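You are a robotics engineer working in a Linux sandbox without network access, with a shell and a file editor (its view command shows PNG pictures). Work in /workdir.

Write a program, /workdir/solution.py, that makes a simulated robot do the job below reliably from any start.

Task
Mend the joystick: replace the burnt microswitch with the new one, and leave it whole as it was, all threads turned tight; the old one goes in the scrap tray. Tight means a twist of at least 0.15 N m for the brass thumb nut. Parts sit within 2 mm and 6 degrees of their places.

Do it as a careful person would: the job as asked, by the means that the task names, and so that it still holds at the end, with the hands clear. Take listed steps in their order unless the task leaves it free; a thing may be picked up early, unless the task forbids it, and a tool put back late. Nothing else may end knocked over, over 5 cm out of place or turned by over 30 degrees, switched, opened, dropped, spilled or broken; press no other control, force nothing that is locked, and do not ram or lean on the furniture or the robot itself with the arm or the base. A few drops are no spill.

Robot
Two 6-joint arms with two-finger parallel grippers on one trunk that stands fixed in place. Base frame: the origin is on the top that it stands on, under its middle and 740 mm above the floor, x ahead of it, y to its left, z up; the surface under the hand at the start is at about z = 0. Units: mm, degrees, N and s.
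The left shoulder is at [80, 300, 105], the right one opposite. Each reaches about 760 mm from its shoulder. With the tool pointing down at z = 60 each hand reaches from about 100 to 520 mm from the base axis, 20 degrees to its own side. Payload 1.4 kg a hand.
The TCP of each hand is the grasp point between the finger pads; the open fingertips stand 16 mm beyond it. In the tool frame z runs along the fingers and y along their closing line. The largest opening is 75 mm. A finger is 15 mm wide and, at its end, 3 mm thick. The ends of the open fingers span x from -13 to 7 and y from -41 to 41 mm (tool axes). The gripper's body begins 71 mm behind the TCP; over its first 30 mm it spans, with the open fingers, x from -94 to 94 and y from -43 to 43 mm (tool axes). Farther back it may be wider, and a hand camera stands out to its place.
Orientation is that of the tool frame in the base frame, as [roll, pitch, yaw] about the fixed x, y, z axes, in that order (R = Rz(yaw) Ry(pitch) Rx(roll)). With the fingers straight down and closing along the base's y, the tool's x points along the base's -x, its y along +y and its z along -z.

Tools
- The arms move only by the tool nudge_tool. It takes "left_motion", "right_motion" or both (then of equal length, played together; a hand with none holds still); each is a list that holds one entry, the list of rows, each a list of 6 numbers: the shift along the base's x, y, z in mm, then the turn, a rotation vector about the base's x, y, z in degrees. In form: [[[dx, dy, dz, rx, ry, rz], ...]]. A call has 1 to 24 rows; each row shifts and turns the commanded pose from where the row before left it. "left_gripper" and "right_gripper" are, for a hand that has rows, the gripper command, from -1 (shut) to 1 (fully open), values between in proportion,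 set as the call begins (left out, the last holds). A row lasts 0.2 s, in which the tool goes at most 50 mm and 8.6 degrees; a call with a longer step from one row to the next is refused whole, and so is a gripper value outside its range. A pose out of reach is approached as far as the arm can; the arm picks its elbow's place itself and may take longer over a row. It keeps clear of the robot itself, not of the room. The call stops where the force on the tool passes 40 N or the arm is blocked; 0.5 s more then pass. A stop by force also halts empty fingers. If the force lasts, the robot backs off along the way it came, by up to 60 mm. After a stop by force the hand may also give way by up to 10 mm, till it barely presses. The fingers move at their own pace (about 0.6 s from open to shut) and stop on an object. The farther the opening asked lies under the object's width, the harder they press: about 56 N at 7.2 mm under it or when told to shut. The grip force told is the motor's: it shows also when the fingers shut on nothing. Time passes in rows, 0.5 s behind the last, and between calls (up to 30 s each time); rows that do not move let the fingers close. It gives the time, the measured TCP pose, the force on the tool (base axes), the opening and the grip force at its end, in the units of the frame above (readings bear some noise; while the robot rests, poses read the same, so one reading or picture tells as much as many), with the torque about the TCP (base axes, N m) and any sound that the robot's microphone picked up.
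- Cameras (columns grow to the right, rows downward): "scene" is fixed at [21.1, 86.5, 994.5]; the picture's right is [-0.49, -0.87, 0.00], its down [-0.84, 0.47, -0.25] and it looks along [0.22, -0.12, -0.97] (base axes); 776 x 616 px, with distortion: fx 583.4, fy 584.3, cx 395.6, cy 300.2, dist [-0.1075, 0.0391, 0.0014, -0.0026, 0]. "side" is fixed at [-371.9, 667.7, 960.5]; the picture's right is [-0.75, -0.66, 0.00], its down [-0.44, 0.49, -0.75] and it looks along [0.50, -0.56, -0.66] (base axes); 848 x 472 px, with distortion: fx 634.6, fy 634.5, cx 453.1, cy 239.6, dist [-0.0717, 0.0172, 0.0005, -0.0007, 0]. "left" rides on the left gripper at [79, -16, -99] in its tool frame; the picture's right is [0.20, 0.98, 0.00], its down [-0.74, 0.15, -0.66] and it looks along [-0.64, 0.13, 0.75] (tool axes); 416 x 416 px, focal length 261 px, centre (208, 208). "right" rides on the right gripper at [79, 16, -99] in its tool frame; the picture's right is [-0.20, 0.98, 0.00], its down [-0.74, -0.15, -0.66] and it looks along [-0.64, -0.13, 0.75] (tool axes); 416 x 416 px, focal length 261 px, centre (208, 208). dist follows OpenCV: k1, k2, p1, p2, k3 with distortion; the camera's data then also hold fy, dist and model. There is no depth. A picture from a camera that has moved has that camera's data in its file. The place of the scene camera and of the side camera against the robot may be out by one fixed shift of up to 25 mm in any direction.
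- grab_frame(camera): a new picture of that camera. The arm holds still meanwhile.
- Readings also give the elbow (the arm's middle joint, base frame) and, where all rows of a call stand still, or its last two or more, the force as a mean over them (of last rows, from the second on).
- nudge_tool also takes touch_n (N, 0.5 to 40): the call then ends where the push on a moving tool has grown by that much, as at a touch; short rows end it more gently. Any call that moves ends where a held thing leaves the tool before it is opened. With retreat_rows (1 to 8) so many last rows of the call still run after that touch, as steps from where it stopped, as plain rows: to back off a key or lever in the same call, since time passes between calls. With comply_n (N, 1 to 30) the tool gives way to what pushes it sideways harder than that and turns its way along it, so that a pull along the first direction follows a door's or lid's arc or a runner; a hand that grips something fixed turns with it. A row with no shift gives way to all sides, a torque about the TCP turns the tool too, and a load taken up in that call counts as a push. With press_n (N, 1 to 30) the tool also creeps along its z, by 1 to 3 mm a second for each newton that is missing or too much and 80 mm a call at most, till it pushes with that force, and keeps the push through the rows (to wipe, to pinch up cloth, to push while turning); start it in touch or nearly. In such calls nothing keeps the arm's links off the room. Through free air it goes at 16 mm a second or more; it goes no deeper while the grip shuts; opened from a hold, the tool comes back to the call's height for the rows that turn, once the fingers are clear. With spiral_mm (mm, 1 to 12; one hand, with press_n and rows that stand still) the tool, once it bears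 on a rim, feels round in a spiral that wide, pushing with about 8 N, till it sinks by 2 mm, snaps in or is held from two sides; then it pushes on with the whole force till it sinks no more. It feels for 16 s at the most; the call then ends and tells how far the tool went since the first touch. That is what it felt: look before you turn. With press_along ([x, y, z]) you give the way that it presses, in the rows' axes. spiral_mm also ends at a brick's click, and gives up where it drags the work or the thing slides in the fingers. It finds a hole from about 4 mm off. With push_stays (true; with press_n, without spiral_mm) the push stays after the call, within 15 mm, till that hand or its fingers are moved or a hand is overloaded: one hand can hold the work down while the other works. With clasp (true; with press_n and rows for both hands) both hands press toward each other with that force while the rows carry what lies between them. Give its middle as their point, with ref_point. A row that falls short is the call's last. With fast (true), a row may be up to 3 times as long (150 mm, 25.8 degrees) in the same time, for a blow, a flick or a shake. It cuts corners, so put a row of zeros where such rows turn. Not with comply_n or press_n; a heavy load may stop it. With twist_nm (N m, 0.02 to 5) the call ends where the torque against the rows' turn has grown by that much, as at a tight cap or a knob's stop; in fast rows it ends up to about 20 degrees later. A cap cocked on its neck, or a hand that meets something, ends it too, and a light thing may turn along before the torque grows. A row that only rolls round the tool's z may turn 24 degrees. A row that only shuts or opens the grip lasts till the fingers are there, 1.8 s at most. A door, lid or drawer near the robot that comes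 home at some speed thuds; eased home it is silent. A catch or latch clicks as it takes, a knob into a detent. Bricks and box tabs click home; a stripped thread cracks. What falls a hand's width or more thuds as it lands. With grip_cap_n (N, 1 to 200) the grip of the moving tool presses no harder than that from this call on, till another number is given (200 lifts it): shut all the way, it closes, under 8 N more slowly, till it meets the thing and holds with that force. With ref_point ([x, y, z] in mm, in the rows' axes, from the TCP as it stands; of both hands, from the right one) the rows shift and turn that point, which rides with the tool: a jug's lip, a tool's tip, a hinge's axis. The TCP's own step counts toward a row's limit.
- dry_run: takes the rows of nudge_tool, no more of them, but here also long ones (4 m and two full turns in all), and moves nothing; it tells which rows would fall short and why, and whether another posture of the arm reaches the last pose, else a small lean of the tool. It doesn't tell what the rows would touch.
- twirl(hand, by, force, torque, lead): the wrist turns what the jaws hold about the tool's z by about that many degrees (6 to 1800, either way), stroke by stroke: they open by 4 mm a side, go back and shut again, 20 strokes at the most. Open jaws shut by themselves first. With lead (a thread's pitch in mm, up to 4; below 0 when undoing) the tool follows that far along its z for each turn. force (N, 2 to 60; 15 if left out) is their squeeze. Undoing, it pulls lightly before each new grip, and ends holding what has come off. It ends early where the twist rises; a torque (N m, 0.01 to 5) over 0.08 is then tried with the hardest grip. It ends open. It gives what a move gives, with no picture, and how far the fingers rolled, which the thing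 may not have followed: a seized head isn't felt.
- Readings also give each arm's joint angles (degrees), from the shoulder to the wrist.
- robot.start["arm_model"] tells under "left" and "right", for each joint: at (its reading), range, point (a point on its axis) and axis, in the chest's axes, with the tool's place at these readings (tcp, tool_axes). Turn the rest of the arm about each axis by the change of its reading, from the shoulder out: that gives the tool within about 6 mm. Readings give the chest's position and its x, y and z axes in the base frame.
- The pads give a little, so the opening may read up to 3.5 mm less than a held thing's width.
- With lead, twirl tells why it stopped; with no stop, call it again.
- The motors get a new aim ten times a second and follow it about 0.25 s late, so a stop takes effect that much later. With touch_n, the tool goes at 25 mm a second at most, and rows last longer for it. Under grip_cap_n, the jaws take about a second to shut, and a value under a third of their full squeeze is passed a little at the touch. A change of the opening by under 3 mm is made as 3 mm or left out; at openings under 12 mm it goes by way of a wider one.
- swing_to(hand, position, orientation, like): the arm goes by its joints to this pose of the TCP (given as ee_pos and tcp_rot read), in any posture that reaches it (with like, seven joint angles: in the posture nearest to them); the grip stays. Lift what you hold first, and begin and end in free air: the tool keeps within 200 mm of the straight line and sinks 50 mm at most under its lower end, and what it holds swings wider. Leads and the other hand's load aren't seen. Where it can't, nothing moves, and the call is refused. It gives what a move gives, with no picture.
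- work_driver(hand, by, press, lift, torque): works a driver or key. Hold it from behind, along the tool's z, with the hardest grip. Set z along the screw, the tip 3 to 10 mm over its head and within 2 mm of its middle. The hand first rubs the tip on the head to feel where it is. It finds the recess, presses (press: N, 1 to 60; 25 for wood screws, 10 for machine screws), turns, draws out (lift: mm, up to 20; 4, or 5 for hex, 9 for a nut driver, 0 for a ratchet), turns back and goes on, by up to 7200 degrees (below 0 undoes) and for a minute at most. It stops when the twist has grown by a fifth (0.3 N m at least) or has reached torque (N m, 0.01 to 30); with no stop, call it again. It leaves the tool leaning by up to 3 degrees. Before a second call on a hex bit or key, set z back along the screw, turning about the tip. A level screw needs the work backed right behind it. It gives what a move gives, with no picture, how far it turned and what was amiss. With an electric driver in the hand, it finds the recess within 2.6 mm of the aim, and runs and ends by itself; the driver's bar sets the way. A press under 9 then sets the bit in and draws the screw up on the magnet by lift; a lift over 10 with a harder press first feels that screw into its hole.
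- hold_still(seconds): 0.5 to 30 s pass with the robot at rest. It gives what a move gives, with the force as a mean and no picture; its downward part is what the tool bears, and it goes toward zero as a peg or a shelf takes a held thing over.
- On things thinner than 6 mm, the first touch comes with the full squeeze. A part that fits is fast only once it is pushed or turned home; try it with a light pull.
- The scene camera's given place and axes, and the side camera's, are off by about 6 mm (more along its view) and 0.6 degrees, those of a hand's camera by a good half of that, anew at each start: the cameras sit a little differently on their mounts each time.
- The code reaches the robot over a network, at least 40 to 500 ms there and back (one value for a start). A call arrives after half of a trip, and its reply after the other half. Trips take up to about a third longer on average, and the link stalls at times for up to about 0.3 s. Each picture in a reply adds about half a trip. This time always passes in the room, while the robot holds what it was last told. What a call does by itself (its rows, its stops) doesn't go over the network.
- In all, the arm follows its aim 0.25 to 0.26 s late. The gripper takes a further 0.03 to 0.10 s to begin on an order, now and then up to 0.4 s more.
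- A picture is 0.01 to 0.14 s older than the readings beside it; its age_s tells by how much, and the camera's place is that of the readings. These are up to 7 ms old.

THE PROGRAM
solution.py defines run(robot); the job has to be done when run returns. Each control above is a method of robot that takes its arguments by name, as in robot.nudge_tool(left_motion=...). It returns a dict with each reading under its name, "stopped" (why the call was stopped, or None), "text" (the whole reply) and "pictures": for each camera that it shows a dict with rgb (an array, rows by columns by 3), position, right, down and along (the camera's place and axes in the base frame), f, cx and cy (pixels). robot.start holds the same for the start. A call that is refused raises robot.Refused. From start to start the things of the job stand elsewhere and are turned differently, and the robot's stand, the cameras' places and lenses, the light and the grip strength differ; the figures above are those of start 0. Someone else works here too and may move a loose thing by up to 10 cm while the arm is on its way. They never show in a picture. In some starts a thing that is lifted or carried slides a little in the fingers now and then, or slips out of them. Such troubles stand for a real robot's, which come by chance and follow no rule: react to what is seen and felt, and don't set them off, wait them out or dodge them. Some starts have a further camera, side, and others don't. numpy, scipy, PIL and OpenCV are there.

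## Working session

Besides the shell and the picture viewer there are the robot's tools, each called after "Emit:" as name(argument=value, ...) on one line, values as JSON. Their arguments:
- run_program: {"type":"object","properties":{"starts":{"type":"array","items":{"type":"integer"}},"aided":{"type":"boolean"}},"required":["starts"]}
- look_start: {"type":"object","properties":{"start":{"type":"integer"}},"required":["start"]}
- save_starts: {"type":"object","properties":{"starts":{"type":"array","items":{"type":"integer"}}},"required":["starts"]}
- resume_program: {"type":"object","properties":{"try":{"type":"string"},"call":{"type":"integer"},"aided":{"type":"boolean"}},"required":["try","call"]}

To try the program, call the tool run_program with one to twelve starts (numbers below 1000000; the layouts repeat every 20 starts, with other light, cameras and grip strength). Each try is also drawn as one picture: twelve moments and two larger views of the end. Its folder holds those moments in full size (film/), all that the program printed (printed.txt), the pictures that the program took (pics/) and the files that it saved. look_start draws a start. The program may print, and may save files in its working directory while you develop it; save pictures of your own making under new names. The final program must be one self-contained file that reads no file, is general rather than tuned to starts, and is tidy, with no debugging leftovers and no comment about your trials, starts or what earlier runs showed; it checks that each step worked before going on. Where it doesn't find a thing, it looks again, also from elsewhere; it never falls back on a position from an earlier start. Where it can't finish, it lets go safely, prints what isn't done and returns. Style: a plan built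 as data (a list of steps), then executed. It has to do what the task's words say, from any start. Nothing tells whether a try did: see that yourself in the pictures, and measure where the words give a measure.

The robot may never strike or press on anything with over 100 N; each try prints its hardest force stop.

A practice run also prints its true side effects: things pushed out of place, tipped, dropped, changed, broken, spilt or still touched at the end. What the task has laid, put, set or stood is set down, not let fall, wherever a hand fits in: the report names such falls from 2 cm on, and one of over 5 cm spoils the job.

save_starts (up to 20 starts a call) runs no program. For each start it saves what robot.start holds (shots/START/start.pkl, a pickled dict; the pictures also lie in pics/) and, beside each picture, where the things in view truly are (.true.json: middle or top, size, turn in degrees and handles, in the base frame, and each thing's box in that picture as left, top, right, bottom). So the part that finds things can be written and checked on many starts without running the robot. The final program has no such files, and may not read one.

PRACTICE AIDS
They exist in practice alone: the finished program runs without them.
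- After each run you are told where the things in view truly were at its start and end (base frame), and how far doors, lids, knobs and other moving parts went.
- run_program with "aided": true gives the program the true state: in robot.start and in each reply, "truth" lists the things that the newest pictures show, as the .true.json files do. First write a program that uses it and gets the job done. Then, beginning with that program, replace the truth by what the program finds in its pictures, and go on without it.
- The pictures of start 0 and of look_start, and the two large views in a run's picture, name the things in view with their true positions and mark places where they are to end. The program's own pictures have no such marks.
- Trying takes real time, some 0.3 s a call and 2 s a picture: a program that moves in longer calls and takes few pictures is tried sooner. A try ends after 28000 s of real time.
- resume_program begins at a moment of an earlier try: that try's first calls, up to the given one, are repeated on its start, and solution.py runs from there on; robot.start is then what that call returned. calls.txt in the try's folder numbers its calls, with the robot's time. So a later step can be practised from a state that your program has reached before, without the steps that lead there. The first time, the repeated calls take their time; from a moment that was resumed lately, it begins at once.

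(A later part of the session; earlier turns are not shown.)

```bash
cd /workdir && cat dev/c_vision.py dev/d_parts.py
```

```text
# ---------------------------------------------------------------- fitting shapes to pictures

def likeness(rgb, colour):
    """How well colours (1 is white) pass for the surface colours with these numbers, from 0 to 1."""
    rgb = np.maximum(rgb, 0).astype(np.float32)
    hsv = cv2.cvtColor(rgb.reshape(-1, 1, 3), cv2.COLOR_RGB2HSV).reshape(rgb.shape)
    hue, spread, s0, s1, v0, v1 = np.moveaxis(COLOUR_TABLE[colour], -1, 0)
    value = hsv[..., 2]
    saturation = hsv[..., 1] * value / (value + 0.05)
    off = (np.maximum(np.abs(wrap(hsv[..., 0] - hue)) - spread, 0) / 8) ** 2
    off = off + (np.maximum(np.maximum(s0 - saturation, saturation - s1), 0) / 0.08) ** 2
    off = off + (np.maximum(np.maximum(v0 - value, value - v1), 0) / (0.03 + 0.2 * value)) ** 2
    return np.exp(-0.5 * off)


class Picture:
    """A hand camera's picture. Shapes are given to it with their poses in the camera's frame."""

    def __init__(self, data):
        self.rgb = np.ascontiguousarray(data["rgb"] / 255.0, np.float32)
        self.f = data["f"]
        self.centre = np.array([data["cx"], data["cy"]]) - 0.5
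        self.size = np.array(self.rgb.shape[1::-1])
        self.read_pose = np.eye(4)
        axes = np.array([data["right"], data["down"], data["along"]]).T
        self.read_pose[:3, :3] = Rotation.from_matrix(axes).as_matrix()
        self.read_pose[:3, 3] = data["position"]

    def project(self, points):
        return points[..., :2] / np.maximum(points[..., 2:], 1.0) * self.f + self.centre

    def rays(self, pixels):
        return np.concatenate([(pixels - self.centre) / self.f, np.ones((*pixels.shape[:-1], 1))], axis=-1)

    def within(self, pixels, margin=2):
        return np.all((pixels >= margin) & (pixels <= self.size - 1 - margin), axis=-1)

    def sample(self, pixels):
        grid = pixels.reshape(len(pixels), -1, 2).astype(np.float32)
        colours = cv2.remap(self.rgb, grid[..., 0], grid[..., 1], cv2.INTER_LINEAR, borderMode=cv2.BORDER_REPLICATE)
        return colours.reshape(*pixels.shape[:-1], 3)

    def trace(self, pixels, bodies):
        """Depth, colour, face and body number of what the pixels should show."""
        rays = self.rays(pixels)
        depth = np.full(len(rays), np.inf)
        colour, face, body = np.zeros(len(rays), int), np.full(len(rays), -1), np.full(len(rays), -1)
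        for k, (shape, T) in enumerate(bodies):
            d, c, f = shape.hit(inv(T)[:3, 3], rays @ T[:3, :3])
            nearer = d < depth
            depth[nearer], colour[nearer], face[nearer], body[nearer] = d[nearer], c[nearer], f[nearer], k
        return depth, colour, face, body


class Outline:
    """The pieces of edge of some bodies that a picture should show, and the edges found near them."""

    def __init__(self, picture, bodies, others, reach, veils=()):
        mid, half, n1, n2 = (np.vstack([getattr(s, name) @ T[:3, :3].T for s, T in bodies])
                             for name in ("mid", "half", "n1", "n2"))
        mid += np.vstack([np.tile(T[:3, 3], (len(s.mid), 1)) for s, T in bodies])
        kind, inside = (np.concatenate([getattr(s, name) for s, _ in bodies]) for name in ("kind", "inside"))
        f1, f2 = -np.sum(n1 * unit(mid), axis=1), -np.sum(n2 * unit(mid), axis=1)
        facing = np.select([kind == SHARP, kind == SMOOTH], [np.maximum(f1, f2) > 0, f1 * f2 < 0], f1 > 0.1)
        at = picture.project(mid)
        span = picture.project(mid + half) - at
        keep = np.flatnonzero(facing & (mid[:, 2] > 15) & picture.within(at, 4) & (norm(span, axis=1) > 0.4))
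        across = unit(span[keep]) @ [[0, 1], [-1, 0]]
        probes = np.vstack([at[keep], at[keep] - 1.5 * across, at[keep] + 1.5 * across])
        depth, colour, face, body = (a.reshape(3, -1) for a in picture.trace(probes, [*bodies, *others]))
        z = mid[keep, 2]
        marked = kind[keep] == MARK
        seen = depth[0] > z - 1.0
        seen &= marked | (face[1] != face[2]) | (body[1] != body[2])
        seen &= np.all((body[1:] < len(bodies)) | (depth[1:] > z - 8), axis=0)
        for shift in ((0, 0), (4, 0), (-4, 0), (0, 4)) if veils else ():
            seen &= picture.trace(at[keep] + shift, veils)[0] > z
        inward = np.sum((picture.project(mid[keep] + n2[keep]) - at[keep]) * across, axis=1) > 0
        colour[1] = np.where(marked & ~inward, inside[keep], colour[1])
        colour[2] = np.where(marked & inward, inside[keep], colour[2])
        self.index = keep = keep[seen]
        self.points, self.at, self.span, self.across = mid[keep], at[keep], span[keep], across[seen]
        self.colours = colour[1:, seen]
        crease = (self.colours[0] == self.colours[1]) & (self.colours[0] != COLOUR["any"])
        self.weight = np.minimum(norm(self.span, axis=1) / 3.0, 1.0) * np.where(crease, 0.35, 1.0)
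        self.picture = picture
        if len(keep):
            self.find_edges(reach)

    def find_edges(self, reach, most=6):
        steps = np.arange(-reach - 3, reach + 3.01, 0.5)
        count = np.arange(len(self.at))[:, None]
        line = self.at[:, None] + steps[:, None] * self.across[:, None]
        band = line[:, :, None] + np.linspace(-0.8, 0.8, 5)[:, None] * self.span[:, None, None]
        profile = self.picture.sample(band).mean(axis=2)
        slope = norm(gaussian_filter1d(profile, 1.4, axis=1, order=1), axis=2) * 2
        slope *= self.picture.within(line, 1)
        before, after = profile[:, :-8], profile[:, 8:]
        left, middle, right = slope[:, 3:-5], slope[:, 4:-4], slope[:, 5:-3]
        strength = (middle / (0.012 + 0.07 * np.maximum(before.max(axis=2), after.max(axis=2)))) ** 3
        worth = strength / (1 + strength) * ((middle > left) & (middle >= right))
        worth *= 0.1 + 0.9 * likeness(before, self.colours[0][:, None])
        worth *= 0.1 + 0.9 * likeness(after, self.colours[1][:, None])
        place = steps[4:-4] + 0.25 * (left - right) / np.minimum(left - 2 * middle + right, -1e-9)
        best = np.argsort(-worth, axis=1)[:, :most + reach // 4]
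        self.worth = worth[count, best]
        self.place = np.where(self.worth > 0, place[count, best], 0.0)

    def rates(self, frame):
        """Pixels that each piece goes across itself for a shift or turn of the bodies in that frame's axes."""
        x, y, z = self.points.T
        u, v = self.across.T
        by_shift = self.picture.f * np.c_[u / z, v / z, -(u * x + v * y) / z ** 2]
        by_turn = np.radians(np.cross(self.points - frame[:3, 3], by_shift))
        return np.c_[by_shift @ frame[:3, :3], by_turn @ frame[:3, :3]]

    def match(self, offsets, blur):
        """Score of the pieces at these offsets, with the edge that each is drawn to and how firmly."""
        near = self.worth * np.exp(-0.5 * ((self.place - offsets[..., None]) / blur) ** 2)
        total = near.sum(axis=-1)
        aim = (near * self.place).sum(axis=-1) / (total + 1e-12)
        score = np.log1p(np.minimum(total, 1.0) / 0.08) @ self.weight
        return score, aim, self.weight * total / (total + 0.08)


@dataclass
class Fit:
    """Where a frame lies in the camera's frame, and how much of the outline was found there."""
    T: np.ndarray
    share: float = 0.0
    amount: float = 0.0
    step: np.ndarray = None        # from the guess, in its own axes
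    sureness: np.ndarray = None    # inverse covariance of what the picture tells about that step
    told: np.ndarray = None        # the sureness times the step that the picture alone tells
    outline: Outline = None

    @property
    def good(self):
        return self.share > 0.42 and self.amount > 4


def fit(picture, parts, guess, doubt, others=(), veils=(), evidence=0.35):
    """Fit parts (shapes with poses in a frame) to a picture.

    guess is the frame's pose in the camera's frame; doubt is the covariance of its shift and turn in its own axes.
    """
    spread = np.linalg.cholesky(doubt + 1e-8 * np.eye(6))
    state, outline = np.zeros(6), None
    random = np.random.default_rng(0)
    for stage in range(4):
        T = guess @ pose(*np.split(spread @ state, 2))
        bodies = [(shape, T @ place) for shape, place in parts]
        outline = Outline(picture, bodies, others, 3, veils)
        if len(outline.at) < 6:
            return Fit(guess)
        rates = outline.rates(T) @ spread
        sway = np.sqrt(np.mean(np.sum(rates ** 2, axis=1)))
        starts, blurs = state[None], (0.9, 0.7, 0.6, 0.6)
        if stage == 0 or (stage == 1 and sway > 4):
            scale = 1.0 if stage == 0 else 2.5 / sway
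            outline.find_edges(int(np.clip(3.5 * sway * scale + 2, 4, 48)))
            starts, blur = seek(outline, rates, state, scale, sway * scale, random, evidence)
            blurs = np.geomspace(blur, 0.8, 8)
        for blur in blurs:
            _, aim, grip = outline.match((starts - state) @ rates.T, blur)
            pull = rates.T * grip[:, None] * evidence / blur ** 2
            starts = np.linalg.solve(pull @ rates + np.eye(6), pull @ (aim + rates @ state)[..., None])[..., 0]
        score, _, grip = outline.match((starts - state) @ rates.T, blurs[-1])
        best = np.argmax(evidence * score - 0.5 * np.sum(starts ** 2, axis=1))
        state, grip = starts[best], grip[best]
    rates = outline.rates(T)
    sureness = rates.T * grip @ rates * evidence / 0.6 ** 2
    step = spread @ state
    told = np.linalg.solve(spread.T, state) + sureness @ step
    return Fit(guess @ pose(*np.split(step, 2)), grip.sum() / outline.weight.sum(), grip.sum(), step, sureness, told, outline)


def seek(outline, rates, state, scale, sway, random, evidence):
    """The most promising of many trial states."""
    blur = float(np.clip(sway / 4, 1.0, 3.0))
    steps = np.arange(-52, 52.01, 0.5)
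    near = outline.worth[:, None] * np.exp(-0.5 * ((outline.place[:, None] - steps[:, None]) / blur) ** 2)
    table = np.log1p(np.minimum(near.sum(axis=2), 1.0) / 0.08) * outline.weight[:, None]
    trials = state + scale * random.normal(size=(int(np.clip(400 * sway, 200, 4000)), 6)) * 1.2
    trials[0] = state
    cells = np.clip(np.rint(((trials - state) @ rates.T + 52) * 2).astype(int), 0, len(steps) - 1)
    score = evidence * table[np.arange(len(table)), cells].sum(axis=1) - 0.5 * np.sum(trials ** 2, axis=1)
    return trials[np.r_[0, np.argsort(-score)[:24]]], blur


def paint(picture, bodies, others):
    """How well the pixels that the bodies should cover have their colours: for each colour (share, pixels)."""
    corners = picture.project(np.vstack([apply(T, np.vstack(shape.corners)) for shape, T in bodies]))
    low, high = (np.clip(end, 0, picture.size - 1) for end in (corners.min(axis=0), corners.max(axis=0)))
    step = max(0.7, norm(high - low) / 120)
    pixels = np.stack(np.meshgrid(*(np.arange(a, b + 0.1, step) for a, b in zip(low, high))), axis=-1).reshape(-1, 2)
    _, colour, _, body = picture.trace(pixels, [*bodies, *others])
    like, own = likeness(picture.sample(pixels), colour), (body >= 0) & (body < len(bodies))
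    return {name: (like[own & (colour == k)].mean(), np.sum(own & (colour == k)) * step ** 2)
            for name, k in COLOUR.items() if name != "any" and np.any(own & (colour == k))}


def paint_share(painted):
    """One figure for all colours, in which small patches count as much as large ones."""
    shares, weights = np.array([(share, min(area / 20, 1)) for share, area in painted.values()] + [(0, 0.01)]).T
    return shares @ weights / weights.sum()


# ---------------------------------------------------------------- the hand and the joystick's parts

FINGER = ((-60, -70, 5.9, 3.8, 28), (-48, -62.2, 5.9, 3.1, 22.3), (-25, -41.2, 5.9, 1.74, 12.6),
          (-12.1, -28.9, 5.75, 0.69, 7.4), (14.35, -5.9, 5.7, 0.0, 2.75))   # z, x from, x to, y from, y to
TIP = 14.35


def finger_shape(side):
    rings = []
    for z, x0, x1, inner, outer in FINGER:
        y0, y1 = sorted((side * inner, side * outer))
        rings.append(np.array([(x1, y1, z), (x0, y1, z), (x0, y0, z), (x1, y0, z)]))
    return Shape(4).loft(rings, "black").done()


FINGERS = {side: finger_shape(side) for side in (1, -1)}
PALM = Shape().prism(rectangle(100, 150, at=(-28, 0)), -100, -60, "black").done()
WHOLE_HAND = (Shape().prism(rectangle(195, 150, at=(3, 0)), -260, -60, "any")
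              .prism(rectangle(80, 130, at=(-32, 0)), -60, TIP, "any").done())


def fingers_at(width):
    return [(shape, flat(0, side * width / 2)) for side, shape in FINGERS.items()]


def block(*spans):
    """Points on the faces of a box."""
    grid = np.stack(np.meshgrid(*(np.linspace(a, b, int((b - a) / 22) + 2) for a, b in spans)), axis=-1).reshape(-1, 3)
    return grid[np.any((grid == grid.min(axis=0)) | (grid == grid.max(axis=0)), axis=1)]


HAND_BODY = np.vstack([block((-82, 36), (-48, 48), (-130, -70)), block((50, 100), (-38, 38), (-130, -78)),
                       block((-95, 5), (-42, 42), (-260, -150))])


def hand_hull(width):
    return np.vstack([HAND_BODY, *(apply(T, np.vstack([s.mid[::2], *s.corners])) for s, T in fingers_at(width))])


def nominal_mount(hand):
    side = 1 if hand == "left" else -1
    axes = np.array([[side * 0.203, 0.979, 0], [-0.738, side * 0.153, -0.657], [-0.644, side * 0.133, 0.754]])
    T = pose((79.15, -16.4 * side, -99.3))
    T[:3, :3] = Rotation.from_matrix(axes.T).as_matrix()
    return T


# Heights in the joystick, from its underside.
HOUSING_TOP, LINK_SEAT, GATE_SEAT, GUARD_SEAT, NUT_SEAT, STUD_TOP = 77.6, 87.6, 94.6, 103.6, 111.6, 118.5
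STUD_Y, PEG_HEIGHT, PITCH = 45.0, 9.0, 1.0
SWITCH_SEATS = [flat(0, 0, HOUSING_TOP, yaw) @ flat(0, 25) for yaw in (0, 90, 180, 270)]
BOARD_TOP, TRAY_FLOOR = 10.0, 4.0


@dataclass(eq=False)
class Kind:
    """A kind of thing. Its frame lies in the middle of its underside, and it is gripped across its x."""
    shape: Shape
    size: tuple = ()
    colour: str = "any"
    label: tuple = ()            # size of a white patch in the middle of its top
    symmetry: float = 180        # the turn after which it looks the same; 0 if it is round
    leans: tuple = ()            # of the tool that grips it, the best first
    room: float = 14             # how much wider than it the jaws open
    tip_gap: float = 2.8         # of the fingertips over what it stands on
    give: float = 0.3            # by which the tool's axes may be off, in degrees
    across: tuple = ()           # the most and the least that it measures, if it can be gripped across its y too


def joystick_kind():
    s = Shape().prism(rectangle(100, 150), 0, 8, "grey")
    for k in (1, -1):
        s.prism(rectangle(60, 5, at=(0, k * 62.5)), 8, 65, "grey", top=False)
        for j in (1, -1):
            s.prism(circle(4, (j * 20, k * 62), 8), 66.6, 68, "grey", foot=False)
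        s.prism(circle(5.6, (0, k * STUD_Y), 12), HOUSING_TOP, LINK_SEAT, "white", foot=False)
        s.prism(circle(2.9, (0, k * STUD_Y), 8), LINK_SEAT, STUD_TOP - 0.5, "any", foot=False)
    s.prism(rectangle(65, 135), 65, 66.6, "grey", top=False, sides=False)
    s.prism(rectangle(70.4, 106.4, 2, n=2), 66.6, HOUSING_TOP - 1, "white")
    s.prism(circle(11.5), HOUSING_TOP, 86.3, "black").prism(circle(6, n=12), 86.3, 103, "black", foot=False)
    return Kind(s.done((0, 0, 90)), (70, 106, HOUSING_TOP), "white")


def plate_kind(colour, height, windows):
    s = Shape().prism(rectangle(56, 106, 4.5), 5, height, colour)
    for k in (1, -1):
        s.prism(rectangle(40, 14, at=(0, k * STUD_Y)), 0, 5, colour, top=False)
        s.mark(circle(3.7, (0, k * STUD_Y), 12), height)
    for window in windows:
        s.mark(window, height)
    return Kind(s.done((0, 0, height - 1)), (56, 106, height), colour, leans=(10, 18, 26), tip_gap=3.9)


def switch_kind(colour, label):
    s = Shape(3).prism(rectangle(28, 16, 1.5, n=1), 0, 10, colour)
    s.prism(rectangle(13.5, 8.4), 10, 10.02, label, foot=False, sides=False)
    for k in (1, -1):
        s.mark(circle(2, (k * 10.6, k * 4.5), 6), 10)
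    for x in (-6, 5):
        s.prism(rectangle(0.8, 5, at=(x, 10.5)), 3, 7, "brass")
    s.prism(rectangle(21, 0.7, at=(-0.5, -10.8)), 3, 7, "any").prism(rectangle(4, 2, at=(5, -9)), 3.5, 6.5, "red")
    return Kind(s.done((0, 0, 8)), (28, 16, 10), colour, (13, 8) if label == "white" else (), symmetry=360,
                leans=(14, 22, 6, 30, -8, 38, -20), room=10, across=(24, 16))


def tray_kind():
    s = Shape().prism(rectangle(90, 70, 7), 0, TRAY_FLOOR, "orange", top=False, sides=False)
    for k in (1, -1):
        s.prism(rectangle(80, 3, at=(0, k * 33.5)), 0, 22, "orange", foot=False, sides=False)
        s.prism(rectangle(3, 60, at=(k * 43.5, 0)), 0, 22, "orange", foot=False, sides=False)
    return Kind(s.done((0, 0, 15)), (90, 70, 22), "orange")


def stand_kind():
    s = Shape().prism(circle(37, n=8), 0, 900, "any").prism(circle(52, n=8), 0, 25, "any")
    for y in (300, -300):
        s.prism(circle(66, (60, y), 8), 0, 150, "any").prism(rectangle(84, 214, at=(60, y)), 0, 16, "any")
    return Kind(s.done())


JOYSTICK, TRAY = joystick_kind(), tray_kind()
GUARD = plate_kind("red", 8, [rectangle(30, 4, at=(0, k * 10)) for k in range(-2, 3)])
GATE = plate_kind("yellow", 9, [rectangle(24, 24)])
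LINK = plate_kind("green", 7, [circle(13)])
SWITCH, BURNT_SWITCH = switch_kind("black", "white"), switch_kind("brown", "black")
NUT = Kind(Shape().prism(circle(12), 3, 12.5, "brass", foot=False).done((0, 0, 10)), (24, 24, 12.5), "brass",
           symmetry=0, leans=(0,), room=16, tip_gap=4.2, give=7)
STAND = stand_kind()
BOARD = Kind(Shape(20).prism(rectangle(260, 600), 0, BOARD_TOP - 0.2, "any", top=False, sides=False)
             .prism(rectangle(260, 600), BOARD_TOP - 0.2, BOARD_TOP, "blue", foot=False, sides=False).done(),
             (260, 600, BOARD_TOP), "blue")
BEYOND = Kind(Shape(200).prism(rectangle(200, 500, at=(248, 0)), 0, 270, "any").done())   # where the leaflet stands
```

```bash
cd /workdir && cat dev/e_arm.py dev/f_hand.py
```

```text
# ---------------------------------------------------------------- arm kinematics

JOINTS = [0, 1, 3, 4, 5, 6]


class Chain:
    def __init__(self, start, hand):
        model = start["arm_model"][hand]
        self.at = np.array(model["at"])[JOINTS]
        self.range = np.array(model["range"])[JOINTS]
        self.points = np.array(model["point"])[JOINTS] + start["chest position"]
        self.axes = unit(np.array(model["axis"])[JOINTS])
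        self.tool = pose(np.array(model["tcp"]) + start["chest position"])
        self.tool[:3, :3] = Rotation.from_matrix(np.array(model["tool_axes"]).T).as_matrix()

    def frames(self, q):
        """The tool's pose, and a point on each joint's axis with that axis."""
        R, p = np.eye(3), np.zeros(3)
        points, axes = np.empty((6, 3)), np.empty((6, 3))
        for k in range(6):
            points[k], axes[k] = R @ self.points[k] + p, R @ self.axes[k]
            R = R @ cv2.Rodrigues(self.axes[k] * np.radians(q[k] - self.at[k]))[0]
            p = points[k] - R @ self.points[k]
        T = np.eye(4)
        T[:3, :3], T[:3, 3] = R, p
        return T @ self.tool, points, axes

    def forward(self, q):
        return self.frames(q)[0]

    def jacobian(self, q):
        T, points, axes = self.frames(q)
        return T, np.vstack([np.radians(np.cross(axes, T[:3, 3] - points).T), axes.T])

    def inverse(self, T, q):
        """Joint angles for a pose, from q on; None if it is out of reach."""
        q = np.array(q, float)
        for _ in range(30):
            now, J = self.jacobian(q)
            miss = gap(T, now)
            if np.abs(miss).max() < 2e-3:
                return q
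            step = np.linalg.solve(J.T @ J + 1e-4 * np.eye(6), J.T @ miss)
            q += step * min(1.0, 25 / np.abs(step).max())
        return None


# ---------------------------------------------------------------- one arm with its gripper and camera

FRICTION_LAG = np.array([0.2, 0.45, 0.42, 0.23, 0.2, 0.32])   # degrees that a joint trails its command
GEAR_PLAY = np.array([0.14, 0.03, 0.03, 0.03, 0.03, 0.03])   # degrees that a link trails its motor

# What the readings miss: joint offsets, the arm's stand, the tool's seat, gear play and a remainder of the place.
ERROR_MEAN = np.r_[0, 0.4, 0, 0.6, 0, 0, 2.5, 0, 0, 0, -0.35, 0, 0, 0, -1.5, 0, 0, 0, -GEAR_PLAY, np.zeros(6)]
ERROR_SPREAD = np.r_[0.5, 0.8, 0.8, 2.4, 1.8, 2.6, 3.5, 3.5, 1.5, 0.4, 0.4, 0.5, 1, 1, 1, 0.4, 0.4, 0.4,
                     0.05, 0.03, 0.03, 0.03, 0.03, 0.03, 0.7, 0.7, 0.7, 0.25, 0.25, 0.25]
REMAINDER = slice(24, 30)
ALLOWANCE = np.array([4, 4, 4, 1, 1, 1])


class Trouble(Exception):
    """A step did not go as it should."""


class Belief:
    """How far the arms' errors and the things' poses may be off, as one covariance."""

    def __init__(self):
        self.doubt, self.members = np.zeros((0, 0)), []

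    def enrol(self, member, doubt):
        self.members.append(member)
        self.doubt = block_diag(self.doubt, doubt)
        return np.arange(len(self.doubt) - len(doubt), len(self.doubt))

    def loosen(self, span, spread, kept=1.0):
        self.doubt[span] *= kept
        self.doubt[:, span] *= kept
        self.doubt[span, span] += np.square(spread)


def carry(frame, point):
    """Takes a shift and turn in a frame's own axes to the shift and turn of a point in the outer axes."""
    R = frame[:3, :3]
    return np.block([[R, np.radians(np.cross(R.T, point - frame[:3, 3]).T)], [np.zeros((3, 3)), R]])


def tool_at(p, yaw, lean=0.0):
    """The tool with its fingers down and its camera looking toward yaw; lean swings the fingers that way."""
    return pose(p, (0, 0, yaw)) @ pose(turn=(0, 180 - lean, 0))


def heading(T):
    """The way that the tool's camera looks, seen from above."""
    return np.degrees(np.arctan2(T[1, 1], T[0, 1])) - 90


def eased(count):
    """Shares of a way for that many rows, with a soft start and end."""
    shares = np.linspace(0, 1, count + 1)[1:]
    return 0.5 * shares + 0.25 * (1 - np.cos(np.pi * shares))


def between(A, B, share):
    return moved(A, gap(B, A) * share)


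class Hand:
    """Moves by true poses of the tool: it learns from pictures how far the readings are off."""

    def __init__(self, robot, name, belief):
        self.robot, self.name, self.belief = robot, name, belief
        self.side = 1 if name == "left" else -1
        self.chain = Chain(robot.start, name)
        self.q = np.array(robot.start[name + "_joint angles"])[JOINTS]
        spread = np.diag(ERROR_SPREAD)   # the tool's place is read far better than its joints' offsets alone would leave it
        spread[6:8, :6] = -self.chain.jacobian(self.q)[1][:2] * ERROR_SPREAD[:6]
        self.error, self.span = ERROR_MEAN.copy(), belief.enrol(self, spread @ spread.T)
        self.lag = np.c_[np.zeros(6), FRICTION_LAG]
        self.lag_doubt = np.array([np.diag([0.3, 0.15]) ** 2] * 6)
        self.play, self.allowance = np.zeros(6), np.zeros(6)
        self.read(robot.start)
        self.lose_command()
        self.mount, self.mount_weight = nominal_mount(name), 0.0
        self.held = None

    # --- readings

    def read(self, reply):
        T = pose(reply[self.name + "_ee_pos"])
        T[:3, :3] = Rotation.from_euler("xyz", reply[self.name + "_tcp_rot"], degrees=True).as_matrix()
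        q = self.chain.inverse(T, np.array(reply[self.name + "_joint angles"])[JOINTS])
        self.play = np.clip(self.play + (q - self.q) / GEAR_PLAY, -1, 1)
        kept = np.exp(-norm(q - self.q) / 40)
        self.error[REMAINDER] *= kept
        self.belief.loosen(self.span[REMAINDER], ERROR_SPREAD[REMAINDER] * np.sqrt(1 - kept ** 2), kept)
        self.q, self.reply = q, reply
        self.width = reply[self.name + "_grip_width"]
        self.force = np.array(reply[self.name + "_contact_force"])
        self.squeeze = reply[self.name + "_gripper_force"]
        self.twist = reply[self.name + "_ft_torque"][2]

    def adjust(self, step):
        self.error += step

    def lose_command(self, way=0):
        """After a row that falls short, the command is only known to be near the arm, or ahead the way it went."""
        self.command = self.chain.forward(self.q + way * self.lag[:, 1])
        self.lag[:, 0] = 0
        self.lag_doubt[:, 0, 1] = self.lag_doubt[:, 1, 0] = 0
        self.lag_doubt[:, 0, 0] = 1.0

    def true_pose(self, q=None, play=None):
        q, play = self.q if q is None else q, self.play if play is None else play
        joints, stand, seat, plays, remainder = self.error.reshape(5, 6)
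        foot = pose(self.chain.points[0])
        T = self.chain.forward(q + joints + plays * play) @ pose(seat[:3], seat[3:])
        return moved(moved(foot, stand) @ inv(foot) @ T, remainder)

    def error_rates(self):
        T, J = self.chain.jacobian(self.q)
        return np.hstack([J, carry(pose(self.chain.points[0]), T[:3, 3]), carry(T, T[:3, 3]), J * self.play, np.eye(6)])

    def bearing(self, point):
        x, y = point[:2] - self.chain.points[0, :2]
        return np.degrees(np.arctan2(y, x))

    def distance(self, point):
        return norm(point[:2] - self.chain.points[0, :2])

    def joints_for(self, T, q=None, play=None, give=0.2, margin=1.2):
        """Readings of the joints that put the tool truly at a pose, its axes within give degrees; else None."""
        if q is None:
            bearing, senses = self.bearing(T[:3, 3]), np.sign(self.chain.axes[:, 2])
            q = [senses[0] * bearing, 20, 85, 60, 90, senses[5] * wrap(heading(T) - bearing)]
        low, high = (self.chain.range + [margin, -margin]).T
        q, weights = np.clip(q, low, high), np.array([1, 1, 1, 0.1, 0.1, 0.1])
        for _ in range(25):
            miss = gap(T, self.true_pose(q, play))
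            J = self.chain.jacobian(q)[1] * weights[:, None]
            for _ in range(3):
                step = np.linalg.solve(J.T @ J + 1e-5 * np.eye(6), J.T @ (miss * weights))
                blocked = ((q <= low) & (step < 0)) | ((q >= high) & (step > 0))
                if not blocked.any():
                    break
                J[:, blocked] = 0
            if np.abs(step).max() < 0.003:
                break
            q = np.clip(q + step * min(1.0, 25 / np.abs(step).max()), low, high)
        return q if norm(miss[:3]) < 0.3 and norm(miss[3:]) < give else None

    def joints_along(self, poses, give):
        """Joint readings for one pose after another, with the gears' play taken up."""
        path, q, play = [], self.q, self.play
        for T in poses:
            aim = self.joints_for(T, q, play, give)
            if aim is None:
                raise Trouble(f"the {self.name} arm does not reach")
            slid = np.clip(play + (aim - q) / GEAR_PLAY, -1, 1)
            q, play = aim - self.error[18:24] * (slid - play), slid
            path.append(q)
        return path

    # --- moving

    def send(self, commands, opening=None, **options):
        """Play commanded poses as rows. Tells whether all were played."""
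        rows = [gap(B, A).tolist() for A, B in zip([self.command, *commands], commands)]
        if opening is not None:
            options[self.name + "_gripper"] = float(np.clip(opening / 37.5 - 1, -1, 1))
        self.read(self.robot.nudge_tool(**{self.name + "_motion": [rows]}, **options))
        self.command = commands[-1]
        cut_short = self.reply["stopped"] or any("out of reach" in key for key in self.reply)
        if cut_short:
            self.lose_command()
        if self.held and self.squeeze < 2.5:
            part = self.held
            part.hand_to(None)
            part.lost = True
            raise Trouble(f"the {part.name} slipped out of the fingers")
        return not cut_short

    def follow(self, path, free=True, steady=False, wait=0, **options):
        """Go through joint readings, a row each, with each joint's command led by its friction.

        A free move touches nothing, so it shows that friction. A steady one keeps the leads as they are.
        """
        lead, last, way = self.chain.inverse(self.command, self.q) - self.q, self.q.copy(), np.zeros(6)
        longest = 3 if options.get("fast") else 1
        commands = [self.command] * wait
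        for q in path:
            going = np.abs(q - last) > 0.04
            way[going], last[going] = np.sign(q - last)[going], q[going]
            lead = lead if steady else np.where(way != 0, self.lag[:, 0] + way * self.lag[:, 1], lead)
            command = self.chain.forward(np.clip(last + lead, *(self.chain.range + [0.3, -0.3]).T))
            before = commands[-1] if commands else self.command
            step = gap(command, before)
            parts = int(max(norm(step[:3]) / 49, norm(step[3:]) / 8.5) / longest) + 1
            commands += [between(before, command, (k + 1) / parts) for k in range(parts)]
        start = self.q
        for k in range(0, len(commands), 24):
            if not self.send(commands[k:k + 24], **options):
                return False
        if free:
            self.learn_lag(last + lead - self.q, way, norm(self.q - start))
        return True

    def learn_lag(self, seen, way, travel):
        if np.abs((seen - self.lag[:, 0] - way * self.lag[:, 1]) * way).max() > 1.0:
            if norm(self.force) < 4:
                self.lose_command(way)
            return
        self.lag_doubt += np.diag([0.02 ** 2 + (0.004 * travel) ** 2, 0.025 ** 2 + (0.001 * travel) ** 2])
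        for k in np.flatnonzero(way):
            h = np.array([1, way[k]])
            gain = self.lag_doubt[k] @ h / (h @ self.lag_doubt[k] @ h + 0.08 ** 2)
            self.lag[k] += gain * (seen[k] - h @ self.lag[k])
            self.lag_doubt[k] -= np.outer(gain, h @ self.lag_doubt[k])
        self.lag[:, 1] = np.clip(self.lag[:, 1], 0.3 * FRICTION_LAG, 2.5 * FRICTION_LAG)

    def line(self, T, pace=20.0, give=4.0, **options):
        """Go straight to a true pose, at about pace mm a row."""
        here = self.true_pose()
        step = gap(T, here)
        count = int(np.ceil(1.3 * max(norm(step[:3]) / pace, norm(step[3:]) / 6) + 0.7))
        return self.follow(self.joints_along([between(here, T, share) for share in eased(count)], give), **options)

    def sweep(self, way, **options):
        """Go through joint readings without a halt."""
        way, self.allowance = np.array([self.q, *way]), np.zeros(6)
        lengths = [0.0]
        for a, b in zip(way, way[1:]):
            step = gap(self.chain.forward(a), self.chain.forward(b))
            lengths.append(lengths[-1] + max(norm(step[:3]) / 36, norm(step[3:]) / 6.4, np.abs(a - b).max() / 8, 1e-3))
        reached = eased(int(lengths[-1] * 1.05) + 2) * lengths[-1]
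        return self.follow(np.array([np.interp(reached, lengths, column) for column in way.T]).T, **options)

    def come_down(self, T):
        """Go to a true pose from a little above, with every joint under way, so that each time it ends alike.

        It allows for how it missed the last times at this place.
        """
        aim = moved(T, self.allowance)
        above, end = self.joints_along([raised(aim, 7), aim], 15)
        J = self.chain.jacobian(end)[1]
        above = above + (0.6, 0, 0, 0, -0.9 * np.sign(J[:2, 0] @ J[:2, 4]), 1.5)
        self.follow([*np.linspace(self.q, above, 4)[1:], *(above + (end - above) * s for s in eased(5))], free=False)
        gain = 0.6 if self.allowance.any() else 1.0
        self.allowance = np.clip(self.allowance + gain * gap(T, self.true_pose()), -ALLOWANCE, ALLOWANCE)

    def jaws(self, opening, **options):
        self.send([self.command], opening, **options)
        return self.width

    # --- seeing

    def look(self):
        """A picture taken with the arm at rest."""
        for _ in range(3):
            picture = Picture(self.robot.grab_frame(camera=self.name)["pictures"][self.name])
            expected = self.chain.forward(self.q) @ nominal_mount(self.name)
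            if norm(gap(picture.read_pose, expected)[:3]) < 2.5:
                break
            self.send([self.command])
        return picture

    def camera(self):
        return self.true_pose() @ self.mount

    def own_parts(self):
        """The fingers and the palm in the camera's frame."""
        return [(shape, inv(self.mount) @ T) for shape, T in [*fingers_at(max(self.width, 0)), (PALM, np.eye(4))]]

    def find_mount(self, picture):
        """Where the camera sits on the hand, from the fingers' outline."""
        found = fit(picture, fingers_at(self.width), inv(nominal_mount(self.name)), np.diag([3, 3, 3, 0.25, 0.25, 0.25]) ** 2)
        if found.share > 0.3:
            self.mount_weight += found.amount
            self.mount = between(self.mount, inv(found.T), found.amount / self.mount_weight)
```

```bash
cd /workdir && cat dev/g_bench.py dev/h_finder.py
```

```text
# ---------------------------------------------------------------- what stands where

SIGHT_NOISE = np.diag([0.15] * 3 + [0.05] * 3) ** 2
CREEP = np.array([0.3, 0.3, 0, 0, 0, 0.1])      # what a loose thing may move between two looks
SHOVE = np.array([3.0, 3.0, 0, 0, 0, 2.0])      # and when it has been pushed or put down
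REST = ((210, 430, 190), -40)                   # place and heading of the left tool; the right one's are mirrored
STATIONS = (((230, 290, 200), -90), ((230, 110, 200), -90), ((170, 170, 200), -15), ((330, 130, 190), -110),
            ((200, 230, 200), 50), ((130, 120, 200), -110))   # likewise, to look round from


class Thing:
    """A rigid thing. Its place is given in the frame of what bears it: a hand, another thing or the room."""

    def __init__(self, belief, name, kind, place=None, bearer=None):
        self.belief, self.name, self.kind, self.shape = belief, name, kind, kind.shape
        self.place, self.bearer, self.lost = place, bearer, place is None
        self.seat = place.copy() if bearer else None
        self.span = belief.enrol(self, np.zeros((6, 6)))

    def true_pose(self):
        return self.place if self.bearer is None else self.bearer.true_pose() @ self.place

    def heart(self):
        return self.true_pose() @ pose(self.shape.heart)

    def base(self):
        """The thing that it is part of, else itself."""
        return self.bearer if isinstance(self.bearer, Thing) else self

    def placed(self):
        return self.base().place is not None

    def hand_to(self, bearer, T=None, doubt=np.zeros(6)):
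        T = self.true_pose() if T is None else T
        if isinstance(self.bearer, Hand):
            self.bearer.held = None
        if isinstance(bearer, Hand):
            bearer.held = self
        self.bearer, self.place = bearer, T if bearer is None else inv(bearer.true_pose()) @ T
        self.lost = False
        self.belief.loosen(self.span, self.telling(doubt), kept=0.0)

    def telling(self, doubt):
        """A doubt without the turn of a round thing, which nothing shows."""
        return np.array(doubt, float) * [1, 1, 1, 1, 1, self.kind.symmetry > 0]

    def adjust(self, step):
        if step.any():
            self.place = self.place @ pose(self.shape.heart) @ pose(step[:3], step[3:]) @ pose(-self.shape.heart)


class Bench:
    """The two hands and the things round them: sees them and keeps clear of them."""

    def __init__(self, robot):
        self.belief = Belief()
        self.hands = [Hand(robot, name, self.belief) for name in HANDS]
        self.things = []
        self.add("robot's stand", STAND, np.eye(4))

    def add(self, *arguments):
        self.things.append(Thing(self.belief, *arguments))
        return self.things[-1]

    def other(self, hand):
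        return self.hands[hand is self.hands[0]]

    def group(self, thing):
        return [thing] + [t for t in self.things if t.bearer is thing]

    # --- seeing

    def scenery(self, hand, left_out=()):
        """The other things as this hand's camera sees them: those that stand, and those that go with the hand."""
        to_camera = inv(hand.camera())
        rest = [t for t in self.things if t not in left_out and t.placed() and not t.base().lost]
        standing = [(t.shape, to_camera @ t.true_pose()) for t in rest if t.bearer is not hand]
        carried = [(t.shape, to_camera @ t.true_pose()) for t in rest if t.bearer is hand]
        return standing + [(WHOLE_HAND, to_camera @ self.other(hand).true_pose())], hand.own_parts() + carried

    def match(self, hand, picture, group, doubt):
        """Fit things that move as one with the first of them; the doubt is in its axes, about its heart."""
        frame = group[0].heart()
        parts = [(t.shape, inv(frame) @ t.true_pose()) for t in group]
        doubt = np.diag(np.square(group[0].telling(doubt))) if np.ndim(doubt) == 1 else doubt
        return fit(picture, parts, inv(hand.camera()) @ frame, doubt, *self.scenery(hand, group))

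    def colours(self, hand, picture, thing, T=None):
        """How well the picture shows a thing's colours at a pose."""
        T = thing.true_pose() if T is None else T
        return paint(picture, [(thing.shape, inv(hand.camera()) @ T)], sum(self.scenery(hand, [thing]), []))

    def rates(self, hand, thing):
        """How a standing thing would seem to move for each error that the belief holds."""
        rates = np.zeros((6, len(self.belief.doubt)))
        rates[:, hand.span] = -np.linalg.solve(carry(thing.heart(), hand.true_pose()[:3, 3]), hand.error_rates())
        rates[:, thing.span] = np.eye(6)
        return rates

    def sight(self, hand, thing, picture):
        """Fit a standing thing with all that it bears, and learn from it."""
        self.belief.loosen(thing.span, thing.telling(CREEP))
        rates = self.rates(hand, thing)
        doubt = 2 * rates @ self.belief.doubt @ rates.T + np.diag([1.0] * 3 + [0.3] * 3) ** 2
        found = self.match(hand, picture, self.group(thing), doubt)
        if found.good:
            self.learn(hand, thing, found)
        return found.good

    def learn(self, hand, thing, found):
        """Share what a fit tells between the thing's pose and the arm's error; a surprise is put down to the thing."""
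        rates = self.rates(hand, thing)
        for again in (True, False):
            spread = self.belief.doubt @ rates.T
            together = rates @ spread + SIGHT_NOISE
            blend = np.linalg.inv(np.eye(6) + found.sureness @ together)
            pull = blend @ found.told
            if not again or pull @ together @ pull < 20:
                break
            self.belief.loosen(thing.span, thing.telling(SHOVE))
        for member in self.belief.members:
            member.adjust(spread[member.span] @ pull)
        self.belief.doubt -= spread @ blend @ found.sureness @ spread.T
        self.belief.doubt = (self.belief.doubt + self.belief.doubt.T) / 2

    def watch(self, hand, thing):
        """Look at a standing thing, which has to be where it is believed to be."""
        for _ in range(2):
            picture = hand.look()
            if self.sight(hand, thing, picture):
                return picture
            self.belief.loosen(thing.span, thing.telling(SHOVE))
        thing.lost = True
        raise Trouble(f"the {thing.name} is not where it was")

    def watch_held(self, hand, picture):
        """Correct the pose of the held part in the hand; it may have slid or swung between the pads."""
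        part = hand.held
        axes = block_diag(*[part.place[:3, :3]] * 2)
        round_one = part.kind.symmetry == 0
        firm = (0.8, 0.3, 0.3, 0.3, 0.4, 0.7 * (not round_one))
        slid = (3.0, 0.4, 3.0, 0.5, 5.0, 1.0 * (not round_one))
        found, wider = (self.match(hand, picture, [part], axes.T @ np.diag(np.square(d)) @ axes) for d in (firm, slid))
        if wider.good and wider.share > found.share + 0.08:
            found = wider
        if found.good:
            part.adjust(found.step)
        return found.good

    # --- keeping clear

    def clearance(self, hand, T, opening, left_out=(), load=True):
        """How far the hand at this pose, with what it holds, stays from everything else."""
        points = hand_hull(opening)
        if load and hand.held:
            points = np.vstack([points, apply(hand.held.place, hand.held.shape.mid)])
        points = apply(T, points)
        standing = [(t.shape, t.true_pose()) for t in self.things if t.placed() and t is not hand.held and t not in left_out]
        standing.append((WHOLE_HAND, self.station(self.other(hand))))
        return min(points[:, 2].min(), *(shape.distance(apply(inv(T), points)) for shape, T in standing))

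    def station(self, hand, station=REST):
        (x, y, z), yaw = station
        return tool_at((x, hand.side * y, z), hand.side * yaw, 10)

    def route(self, hand, goal, opening, give):
        """The lowest way up, across and down that keeps clear, as joint readings."""
        end = hand.joints_for(goal, give=give)
        if end is None:
            raise Trouble(f"the {hand.name} arm does not reach")
        ends = [(T, self.clearance(hand, T, opening), [q]) for q in (hand.q, end) for T in [hand.true_pose(q)]]

        def lack(a, b):
            """How much room is lacking between two postures, over what their ends leave."""
            count = int(np.abs(b - a)[:4].max() / 2.5 + np.abs(b - a)[5] / 12) + 3
            poses = [hand.true_pose(q) for q in np.linspace(a, b, count)[1:]]
            need = [min(14, *(room - 2 + 0.25 * norm(gap(T, E)[:2]) + 0.04 * abs(T - E)[2, 3] for E, room, _ in ends)) for T in poses]
            return max(n - self.clearance(hand, T, opening) for n, T in zip(need, poses))

        def crossings(a, b, round_about):
            """The straight way between two postures, and then ways that bend aside."""
            yield [a, b]
            for far, share, turn in product((45, 90) * round_about, (0.35, 0.65), (0, 90, 180, 270)):
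                q = a + share * (b - a)
                q = hand.joints_for(moved(hand.true_pose(q), far * flat(0, 0, 0, turn)[:3, 0]), q, give=35)
                if q is not None:
                    yield [a, q, b]

        best, upright = (np.inf, None), 0.0
        for height in (0, 60, 95, 130, 155, 180, 205, 230):
            for T, _, steps in ends:
                q = hand.joints_for(raised(T, height - T[2, 3]), steps[-1], give=35) if T[2, 3] < height - 3 else None
                if q is not None:
                    upright = max(upright, lack(steps[-1], q))
                    steps.append(q)
            up, down = ends[0][2], ends[1][2][::-1]
            for across in crossings(up[-1], down[0], height > 200):
                offer = max(upright, *map(lack, across, across[1:])), (up[:-1] + across + down[1:])[1:]
                best = min(best, offer, key=lambda offer: offer[0])
                if best[0] <= min(upright, 8):
                    return best[1]
        if best[0] > 8:
            raise Trouble(f"no clear way for the {hand.name} arm")
        return best[1]

    def travel(self, hand, goal, opening=None, give=4.0):
        """Take a hand to a pose, after the other one has gone to its rest."""
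        self.rest(self.other(hand))
        self.go(hand, goal, opening, give)

    def rest(self, hand):
        if norm(gap(hand.true_pose(), self.station(hand))[:3]) > 30:
            self.go(hand, self.station(hand), None, 35)

    def go(self, hand, goal, opening, give):
        for _ in range(2):
            if hand.sweep(self.route(hand, goal, max(hand.width, opening or 0), give), opening=opening):
                return
        raise Trouble(f"the {hand.name} arm was stopped on its way")


# ---------------------------------------------------------------- finding things

CELL = 2.0
GROUND = np.stack(np.meshgrid(np.arange(-60, 540, CELL), np.arange(-480, 480, CELL)), axis=-1)


def from_above(picture, camera, z, hiding):
    """The picture laid on a level plane: the colours of its cells, and which of them are in plain view."""
    points = apply(inv(camera), np.dstack([GROUND, np.full(GROUND.shape[:2], z)]))
    pixels = picture.project(points)
    coarse = np.stack(np.meshgrid(*(np.arange(2.0, n, 4) for n in picture.size)), axis=-1)
    depth = picture.trace(coarse.reshape(-1, 2), hiding)[0].reshape(coarse.shape[:2])
    cells = np.clip(pixels // 4, 0, np.array(depth.shape[::-1]) - 1).astype(int)
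    seen = picture.within(pixels) & (points[..., 2] > 30) & (norm(points, axis=-1) < 650)
    return picture.sample(pixels), seen & (depth[cells[..., 1], cells[..., 0]] > points[..., 2] + 14)


def patch_places(colours, seen, kind, most=3):
    """Where the view from above has a patch of the size and colour of a kind's top: (x, y, yaw), the best first.

    A kind with a label is told by that: a bright patch that is dark all round.
    """
    like = likeness(colours, np.full(seen.shape, COLOUR[kind.colour]))
    brightness, darkest = colours.max(axis=-1), colours.min(axis=-1)
    reach = int(norm(kind.size[:2]) / 2 / CELL) + 8
    offsets = np.stack(np.meshgrid(*[np.arange(-reach, reach + 1) * CELL] * 2), axis=-1)

    def mean(values, window):
        total, count = (cv2.filter2D(np.float32(a), -1, np.float32(window), borderType=cv2.BORDER_CONSTANT)
                        for a in (values * seen, seen))
        return total / np.maximum(count, 0.7 * window.sum())

    yaws = np.arange(0, 180, 12) if kind.symmetry else [0]
    scores = []
    for yaw in yaws:
        own = np.abs(offsets @ flat(0, 0, 0, yaw)[:2, :2])
        out = (own - np.array(kind.size[:2]) / 2).max(axis=-1) if kind.symmetry else norm(own, axis=-1) - kind.size[0] / 2
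        if kind.label:
            rim = np.uint8((out > -3.8) & (out < -1.2))
            level = (cv2.dilate(brightness, rim) + mean(brightness, rim)) / 2
            bright = mean(darkest, (own - np.array(kind.label) / 2).max(axis=-1) < -1)
            scores.append(1.3 * (bright - level) / (bright + 0.1) * (mean(like, rim) > 0.3))
        else:
            scores.append(mean(like, out < -0.5) - 0.8 * mean(like, (out > 3) & (out < 11)))
    best, places = np.max(scores, axis=0), []
    while len(places) < most and best.max() > 0.3:
        cell = np.unravel_index(best.argmax(), best.shape)
        places.append((*GROUND[cell], yaws[np.argmax([score[cell] for score in scores])]))
        best[norm(GROUND - GROUND[cell], axis=-1) < 0.7 * min(kind.size[:2])] = 0
    return places


@dataclass
class Sighting:
    agrees: float        # how well edges and colours agree with the picture, from 0 to 1
    T: np.ndarray        # the thing's pose
    guess: np.ndarray    # the pose that the fit began from
    found: Fit


class Finder(Bench):
    """Looks for things whose places are not known."""

    def __init__(self, robot):
        super().__init__(robot)
        self.board = self.add("board", BOARD)
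        self.beyond = self.add("room beyond the board", BEYOND)
        self.joystick = self.add("joystick", JOYSTICK)

    def on_board(self, points):
        """How far inside the board's rim these points lie."""
        inside = np.array(self.board.kind.size[:2]) / 2 - np.abs(apply(inv(self.board.place), points)[..., :2])
        return inside.min(axis=-1)

    def map_board(self, pictures):
        """The board is the large blue patch in the two hands' pictures. The hands stay on this side of its far edge."""
        blue = np.zeros(GROUND.shape[:2], np.uint8)
        for hand, picture in zip(self.hands, pictures):
            colours, seen = from_above(picture, hand.camera(), BOARD_TOP, hand.own_parts())
            seen &= hand.side * GROUND[..., 1] > -60
            blue |= seen & (likeness(colours, np.full(seen.shape, COLOUR["blue"])) > 0.5)
        count, labels, stats, _ = cv2.connectedComponentsWithStats(cv2.morphologyEx(blue, cv2.MORPH_OPEN, np.ones((7, 7))))
        large = [k for k in range(1, count) if stats[k, cv2.CC_STAT_AREA] * CELL ** 2 > 8000]
        if not large:
            raise Trouble("the board is not in view")
        (x, y), _, yaw = cv2.minAreaRect(GROUND[np.isin(labels, large)].astype(np.float32))
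        self.board.hand_to(None, flat(x, y, 0, wrap(yaw, 90)), (10, 10, 0.1, 0.02, 0.02, 2))
        self.beyond.place = None
        for hand, picture in zip(self.hands, pictures):
            self.sight(hand, self.board, picture)
        self.beyond.hand_to(None, self.board.place)

    def levels(self, point):
        """The heights that a thing near this point may stand at."""
        inside = self.on_board(np.r_[point[:2], 0]) if self.board.placed() else 0.0
        return [z for z, possible in ((BOARD_TOP, inside > -25), (0.0, inside < 25)) if possible]

    def rate(self, hand, picture, thing, guess):
        """Fit a thing from a guessed pose, whose distance from the camera is the least sure."""
        before, thing.place = thing.place, guess
        ray = apply(inv(thing.heart()), hand.camera()[:3, 3])
        doubt = np.diag(np.square(thing.telling((3, 3, 2, 1.5, 1.5, 6)))) + block_diag(np.outer(ray, ray) * 0.03 ** 2, np.zeros((3, 3)))
        found = self.match(hand, picture, self.group(thing), doubt)
        thing.adjust(found.step if found.good else np.zeros(6))
        lost, thing.lost = thing.lost, False
        agrees = found.good * found.share * paint_share(self.colours(hand, picture, self.uppermost(thing)))
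        if found.good:
            agrees *= np.exp(-0.02 * found.step @ np.linalg.solve(doubt + 1e-6 * np.eye(6), found.step))
        T = flat(*thing.place[:2, 3], guess[2, 3], yaw_of(thing.place))
        thing.place, thing.lost = before, lost
        return Sighting(agrees, T, guess, found)

    def uppermost(self, thing):
        """The highest of the large parts of a thing, which is what shows from above."""
        large = [t for t in self.group(thing) if t is thing or min(t.kind.size[:2]) > 40]
        return max(large, key=lambda t: t.kind.size[2] + (t is not thing) * (t.bearer is thing and t.place[2, 3]))

    def guesses(self, hand, thing, top, yaw, height):
        """The poses of a thing whose top, at this height over its foot, seems to lie at a point."""
        eye = hand.camera()[:3, 3]
        if thing.placed():
            yaw = yaw_of(thing.place) + wrap(yaw - yaw_of(thing.place), 180)
        for z in self.levels(top):
            p = eye + (top - eye) * (z + height - eye[2]) / (top[2] - eye[2])
            for turn in (0, 180)[:1 + (thing.kind.symmetry == 360)]:
                yield flat(p[0], p[1], z, yaw + turn)

    def spot(self, hand, picture, thing):
        """Where a picture seems to show a thing, the likeliest place first."""
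        upper = self.uppermost(thing)
        height = upper.kind.size[2] + (upper.place[2, 3] if upper is not thing else 0)
        hiding = sum(self.scenery(hand, [*self.group(thing), self.board]), [])
        sightings = []
        for x, y, yaw in patch_places(*from_above(picture, hand.camera(), BOARD_TOP + height, hiding), upper.kind):
            guesses = self.guesses(hand, thing, np.array([x, y, BOARD_TOP + height]), wrap(yaw, 180), height)
            sightings.append(max((self.rate(hand, picture, thing, guess) for guess in guesses), key=lambda s: s.agrees))
        return sorted((s for s in sightings if s.agrees > 0.2), key=lambda s: -s.agrees)

    def over(self, hand, point, yaw, height):
        """Take a hand to where its camera has a point in plain view, from about this height."""
        yaw = hand.bearing(point) + np.clip(wrap(yaw - hand.bearing(point)), -100, 100)
        for rise in range(height, 230, 25):
            T = tool_at(apply(flat(*point[:2], point[2] + rise, yaw), (25 - 0.4 * (rise - 40), 0, 0)), yaw, 10)
            q = hand.joints_for(T, give=25)
            if q is not None and self.clearance(hand, hand.true_pose(q), hand.width) > 14:
                self.travel(hand, T, give=25)
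                return True
        return False

    def close_look(self, thing, T):
        """Look for a thing from just above a pose where it may be, and again if it shows elsewhere or poorly."""
        for turn in (0, -70, 60):
            thing.place = T
            top, height = thing.heart()[:3, 3], 40 + int(0.3 * max(thing.kind.size))
            hand = next((hand for hand in sorted(self.hands, key=lambda hand: hand.distance(top))
                         if self.over(hand, top, hand.bearing(top) + hand.side * turn, height)), None)
            sightings = self.spot(hand, hand.look(), thing) if hand else []
            if sightings and sightings[0].agrees > 0.5 and norm(gap(sightings[0].T, T)[:2]) < 35:
                thing.hand_to(None, sightings[0].guess, (30, 30, 0.3, 0.1, 0.1, 20))
                self.learn(hand, thing, sightings[0].found)
                return True
            if sightings:
                T = sightings[0].T
            elif turn:
                break
        return False

    def find(self, thing):
        """Make sure of a thing's place: if it is lost, look where it was, and then from station to station."""
        if not thing.lost:
            return
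        last = thing.place
        if last is not None and self.close_look(thing, last):
            return
        for hand, goal in self.outlooks(last):
            self.travel(hand, goal, give=35)
            for sighting in self.spot(hand, hand.look(), thing)[:2]:
                if self.close_look(thing, sighting.T):
                    return
        raise Trouble(f"the {thing.name} is nowhere to be seen")

    def outlooks(self, near):
        """The hands with their stations, first those that are nearest to a pose."""
        outlooks = [(hand, self.station(hand, station)) for station in STATIONS for hand in self.hands]
        return outlooks if near is None else sorted(outlooks, key=lambda outlook: norm(gap(outlook[1], near)[:2]))
```

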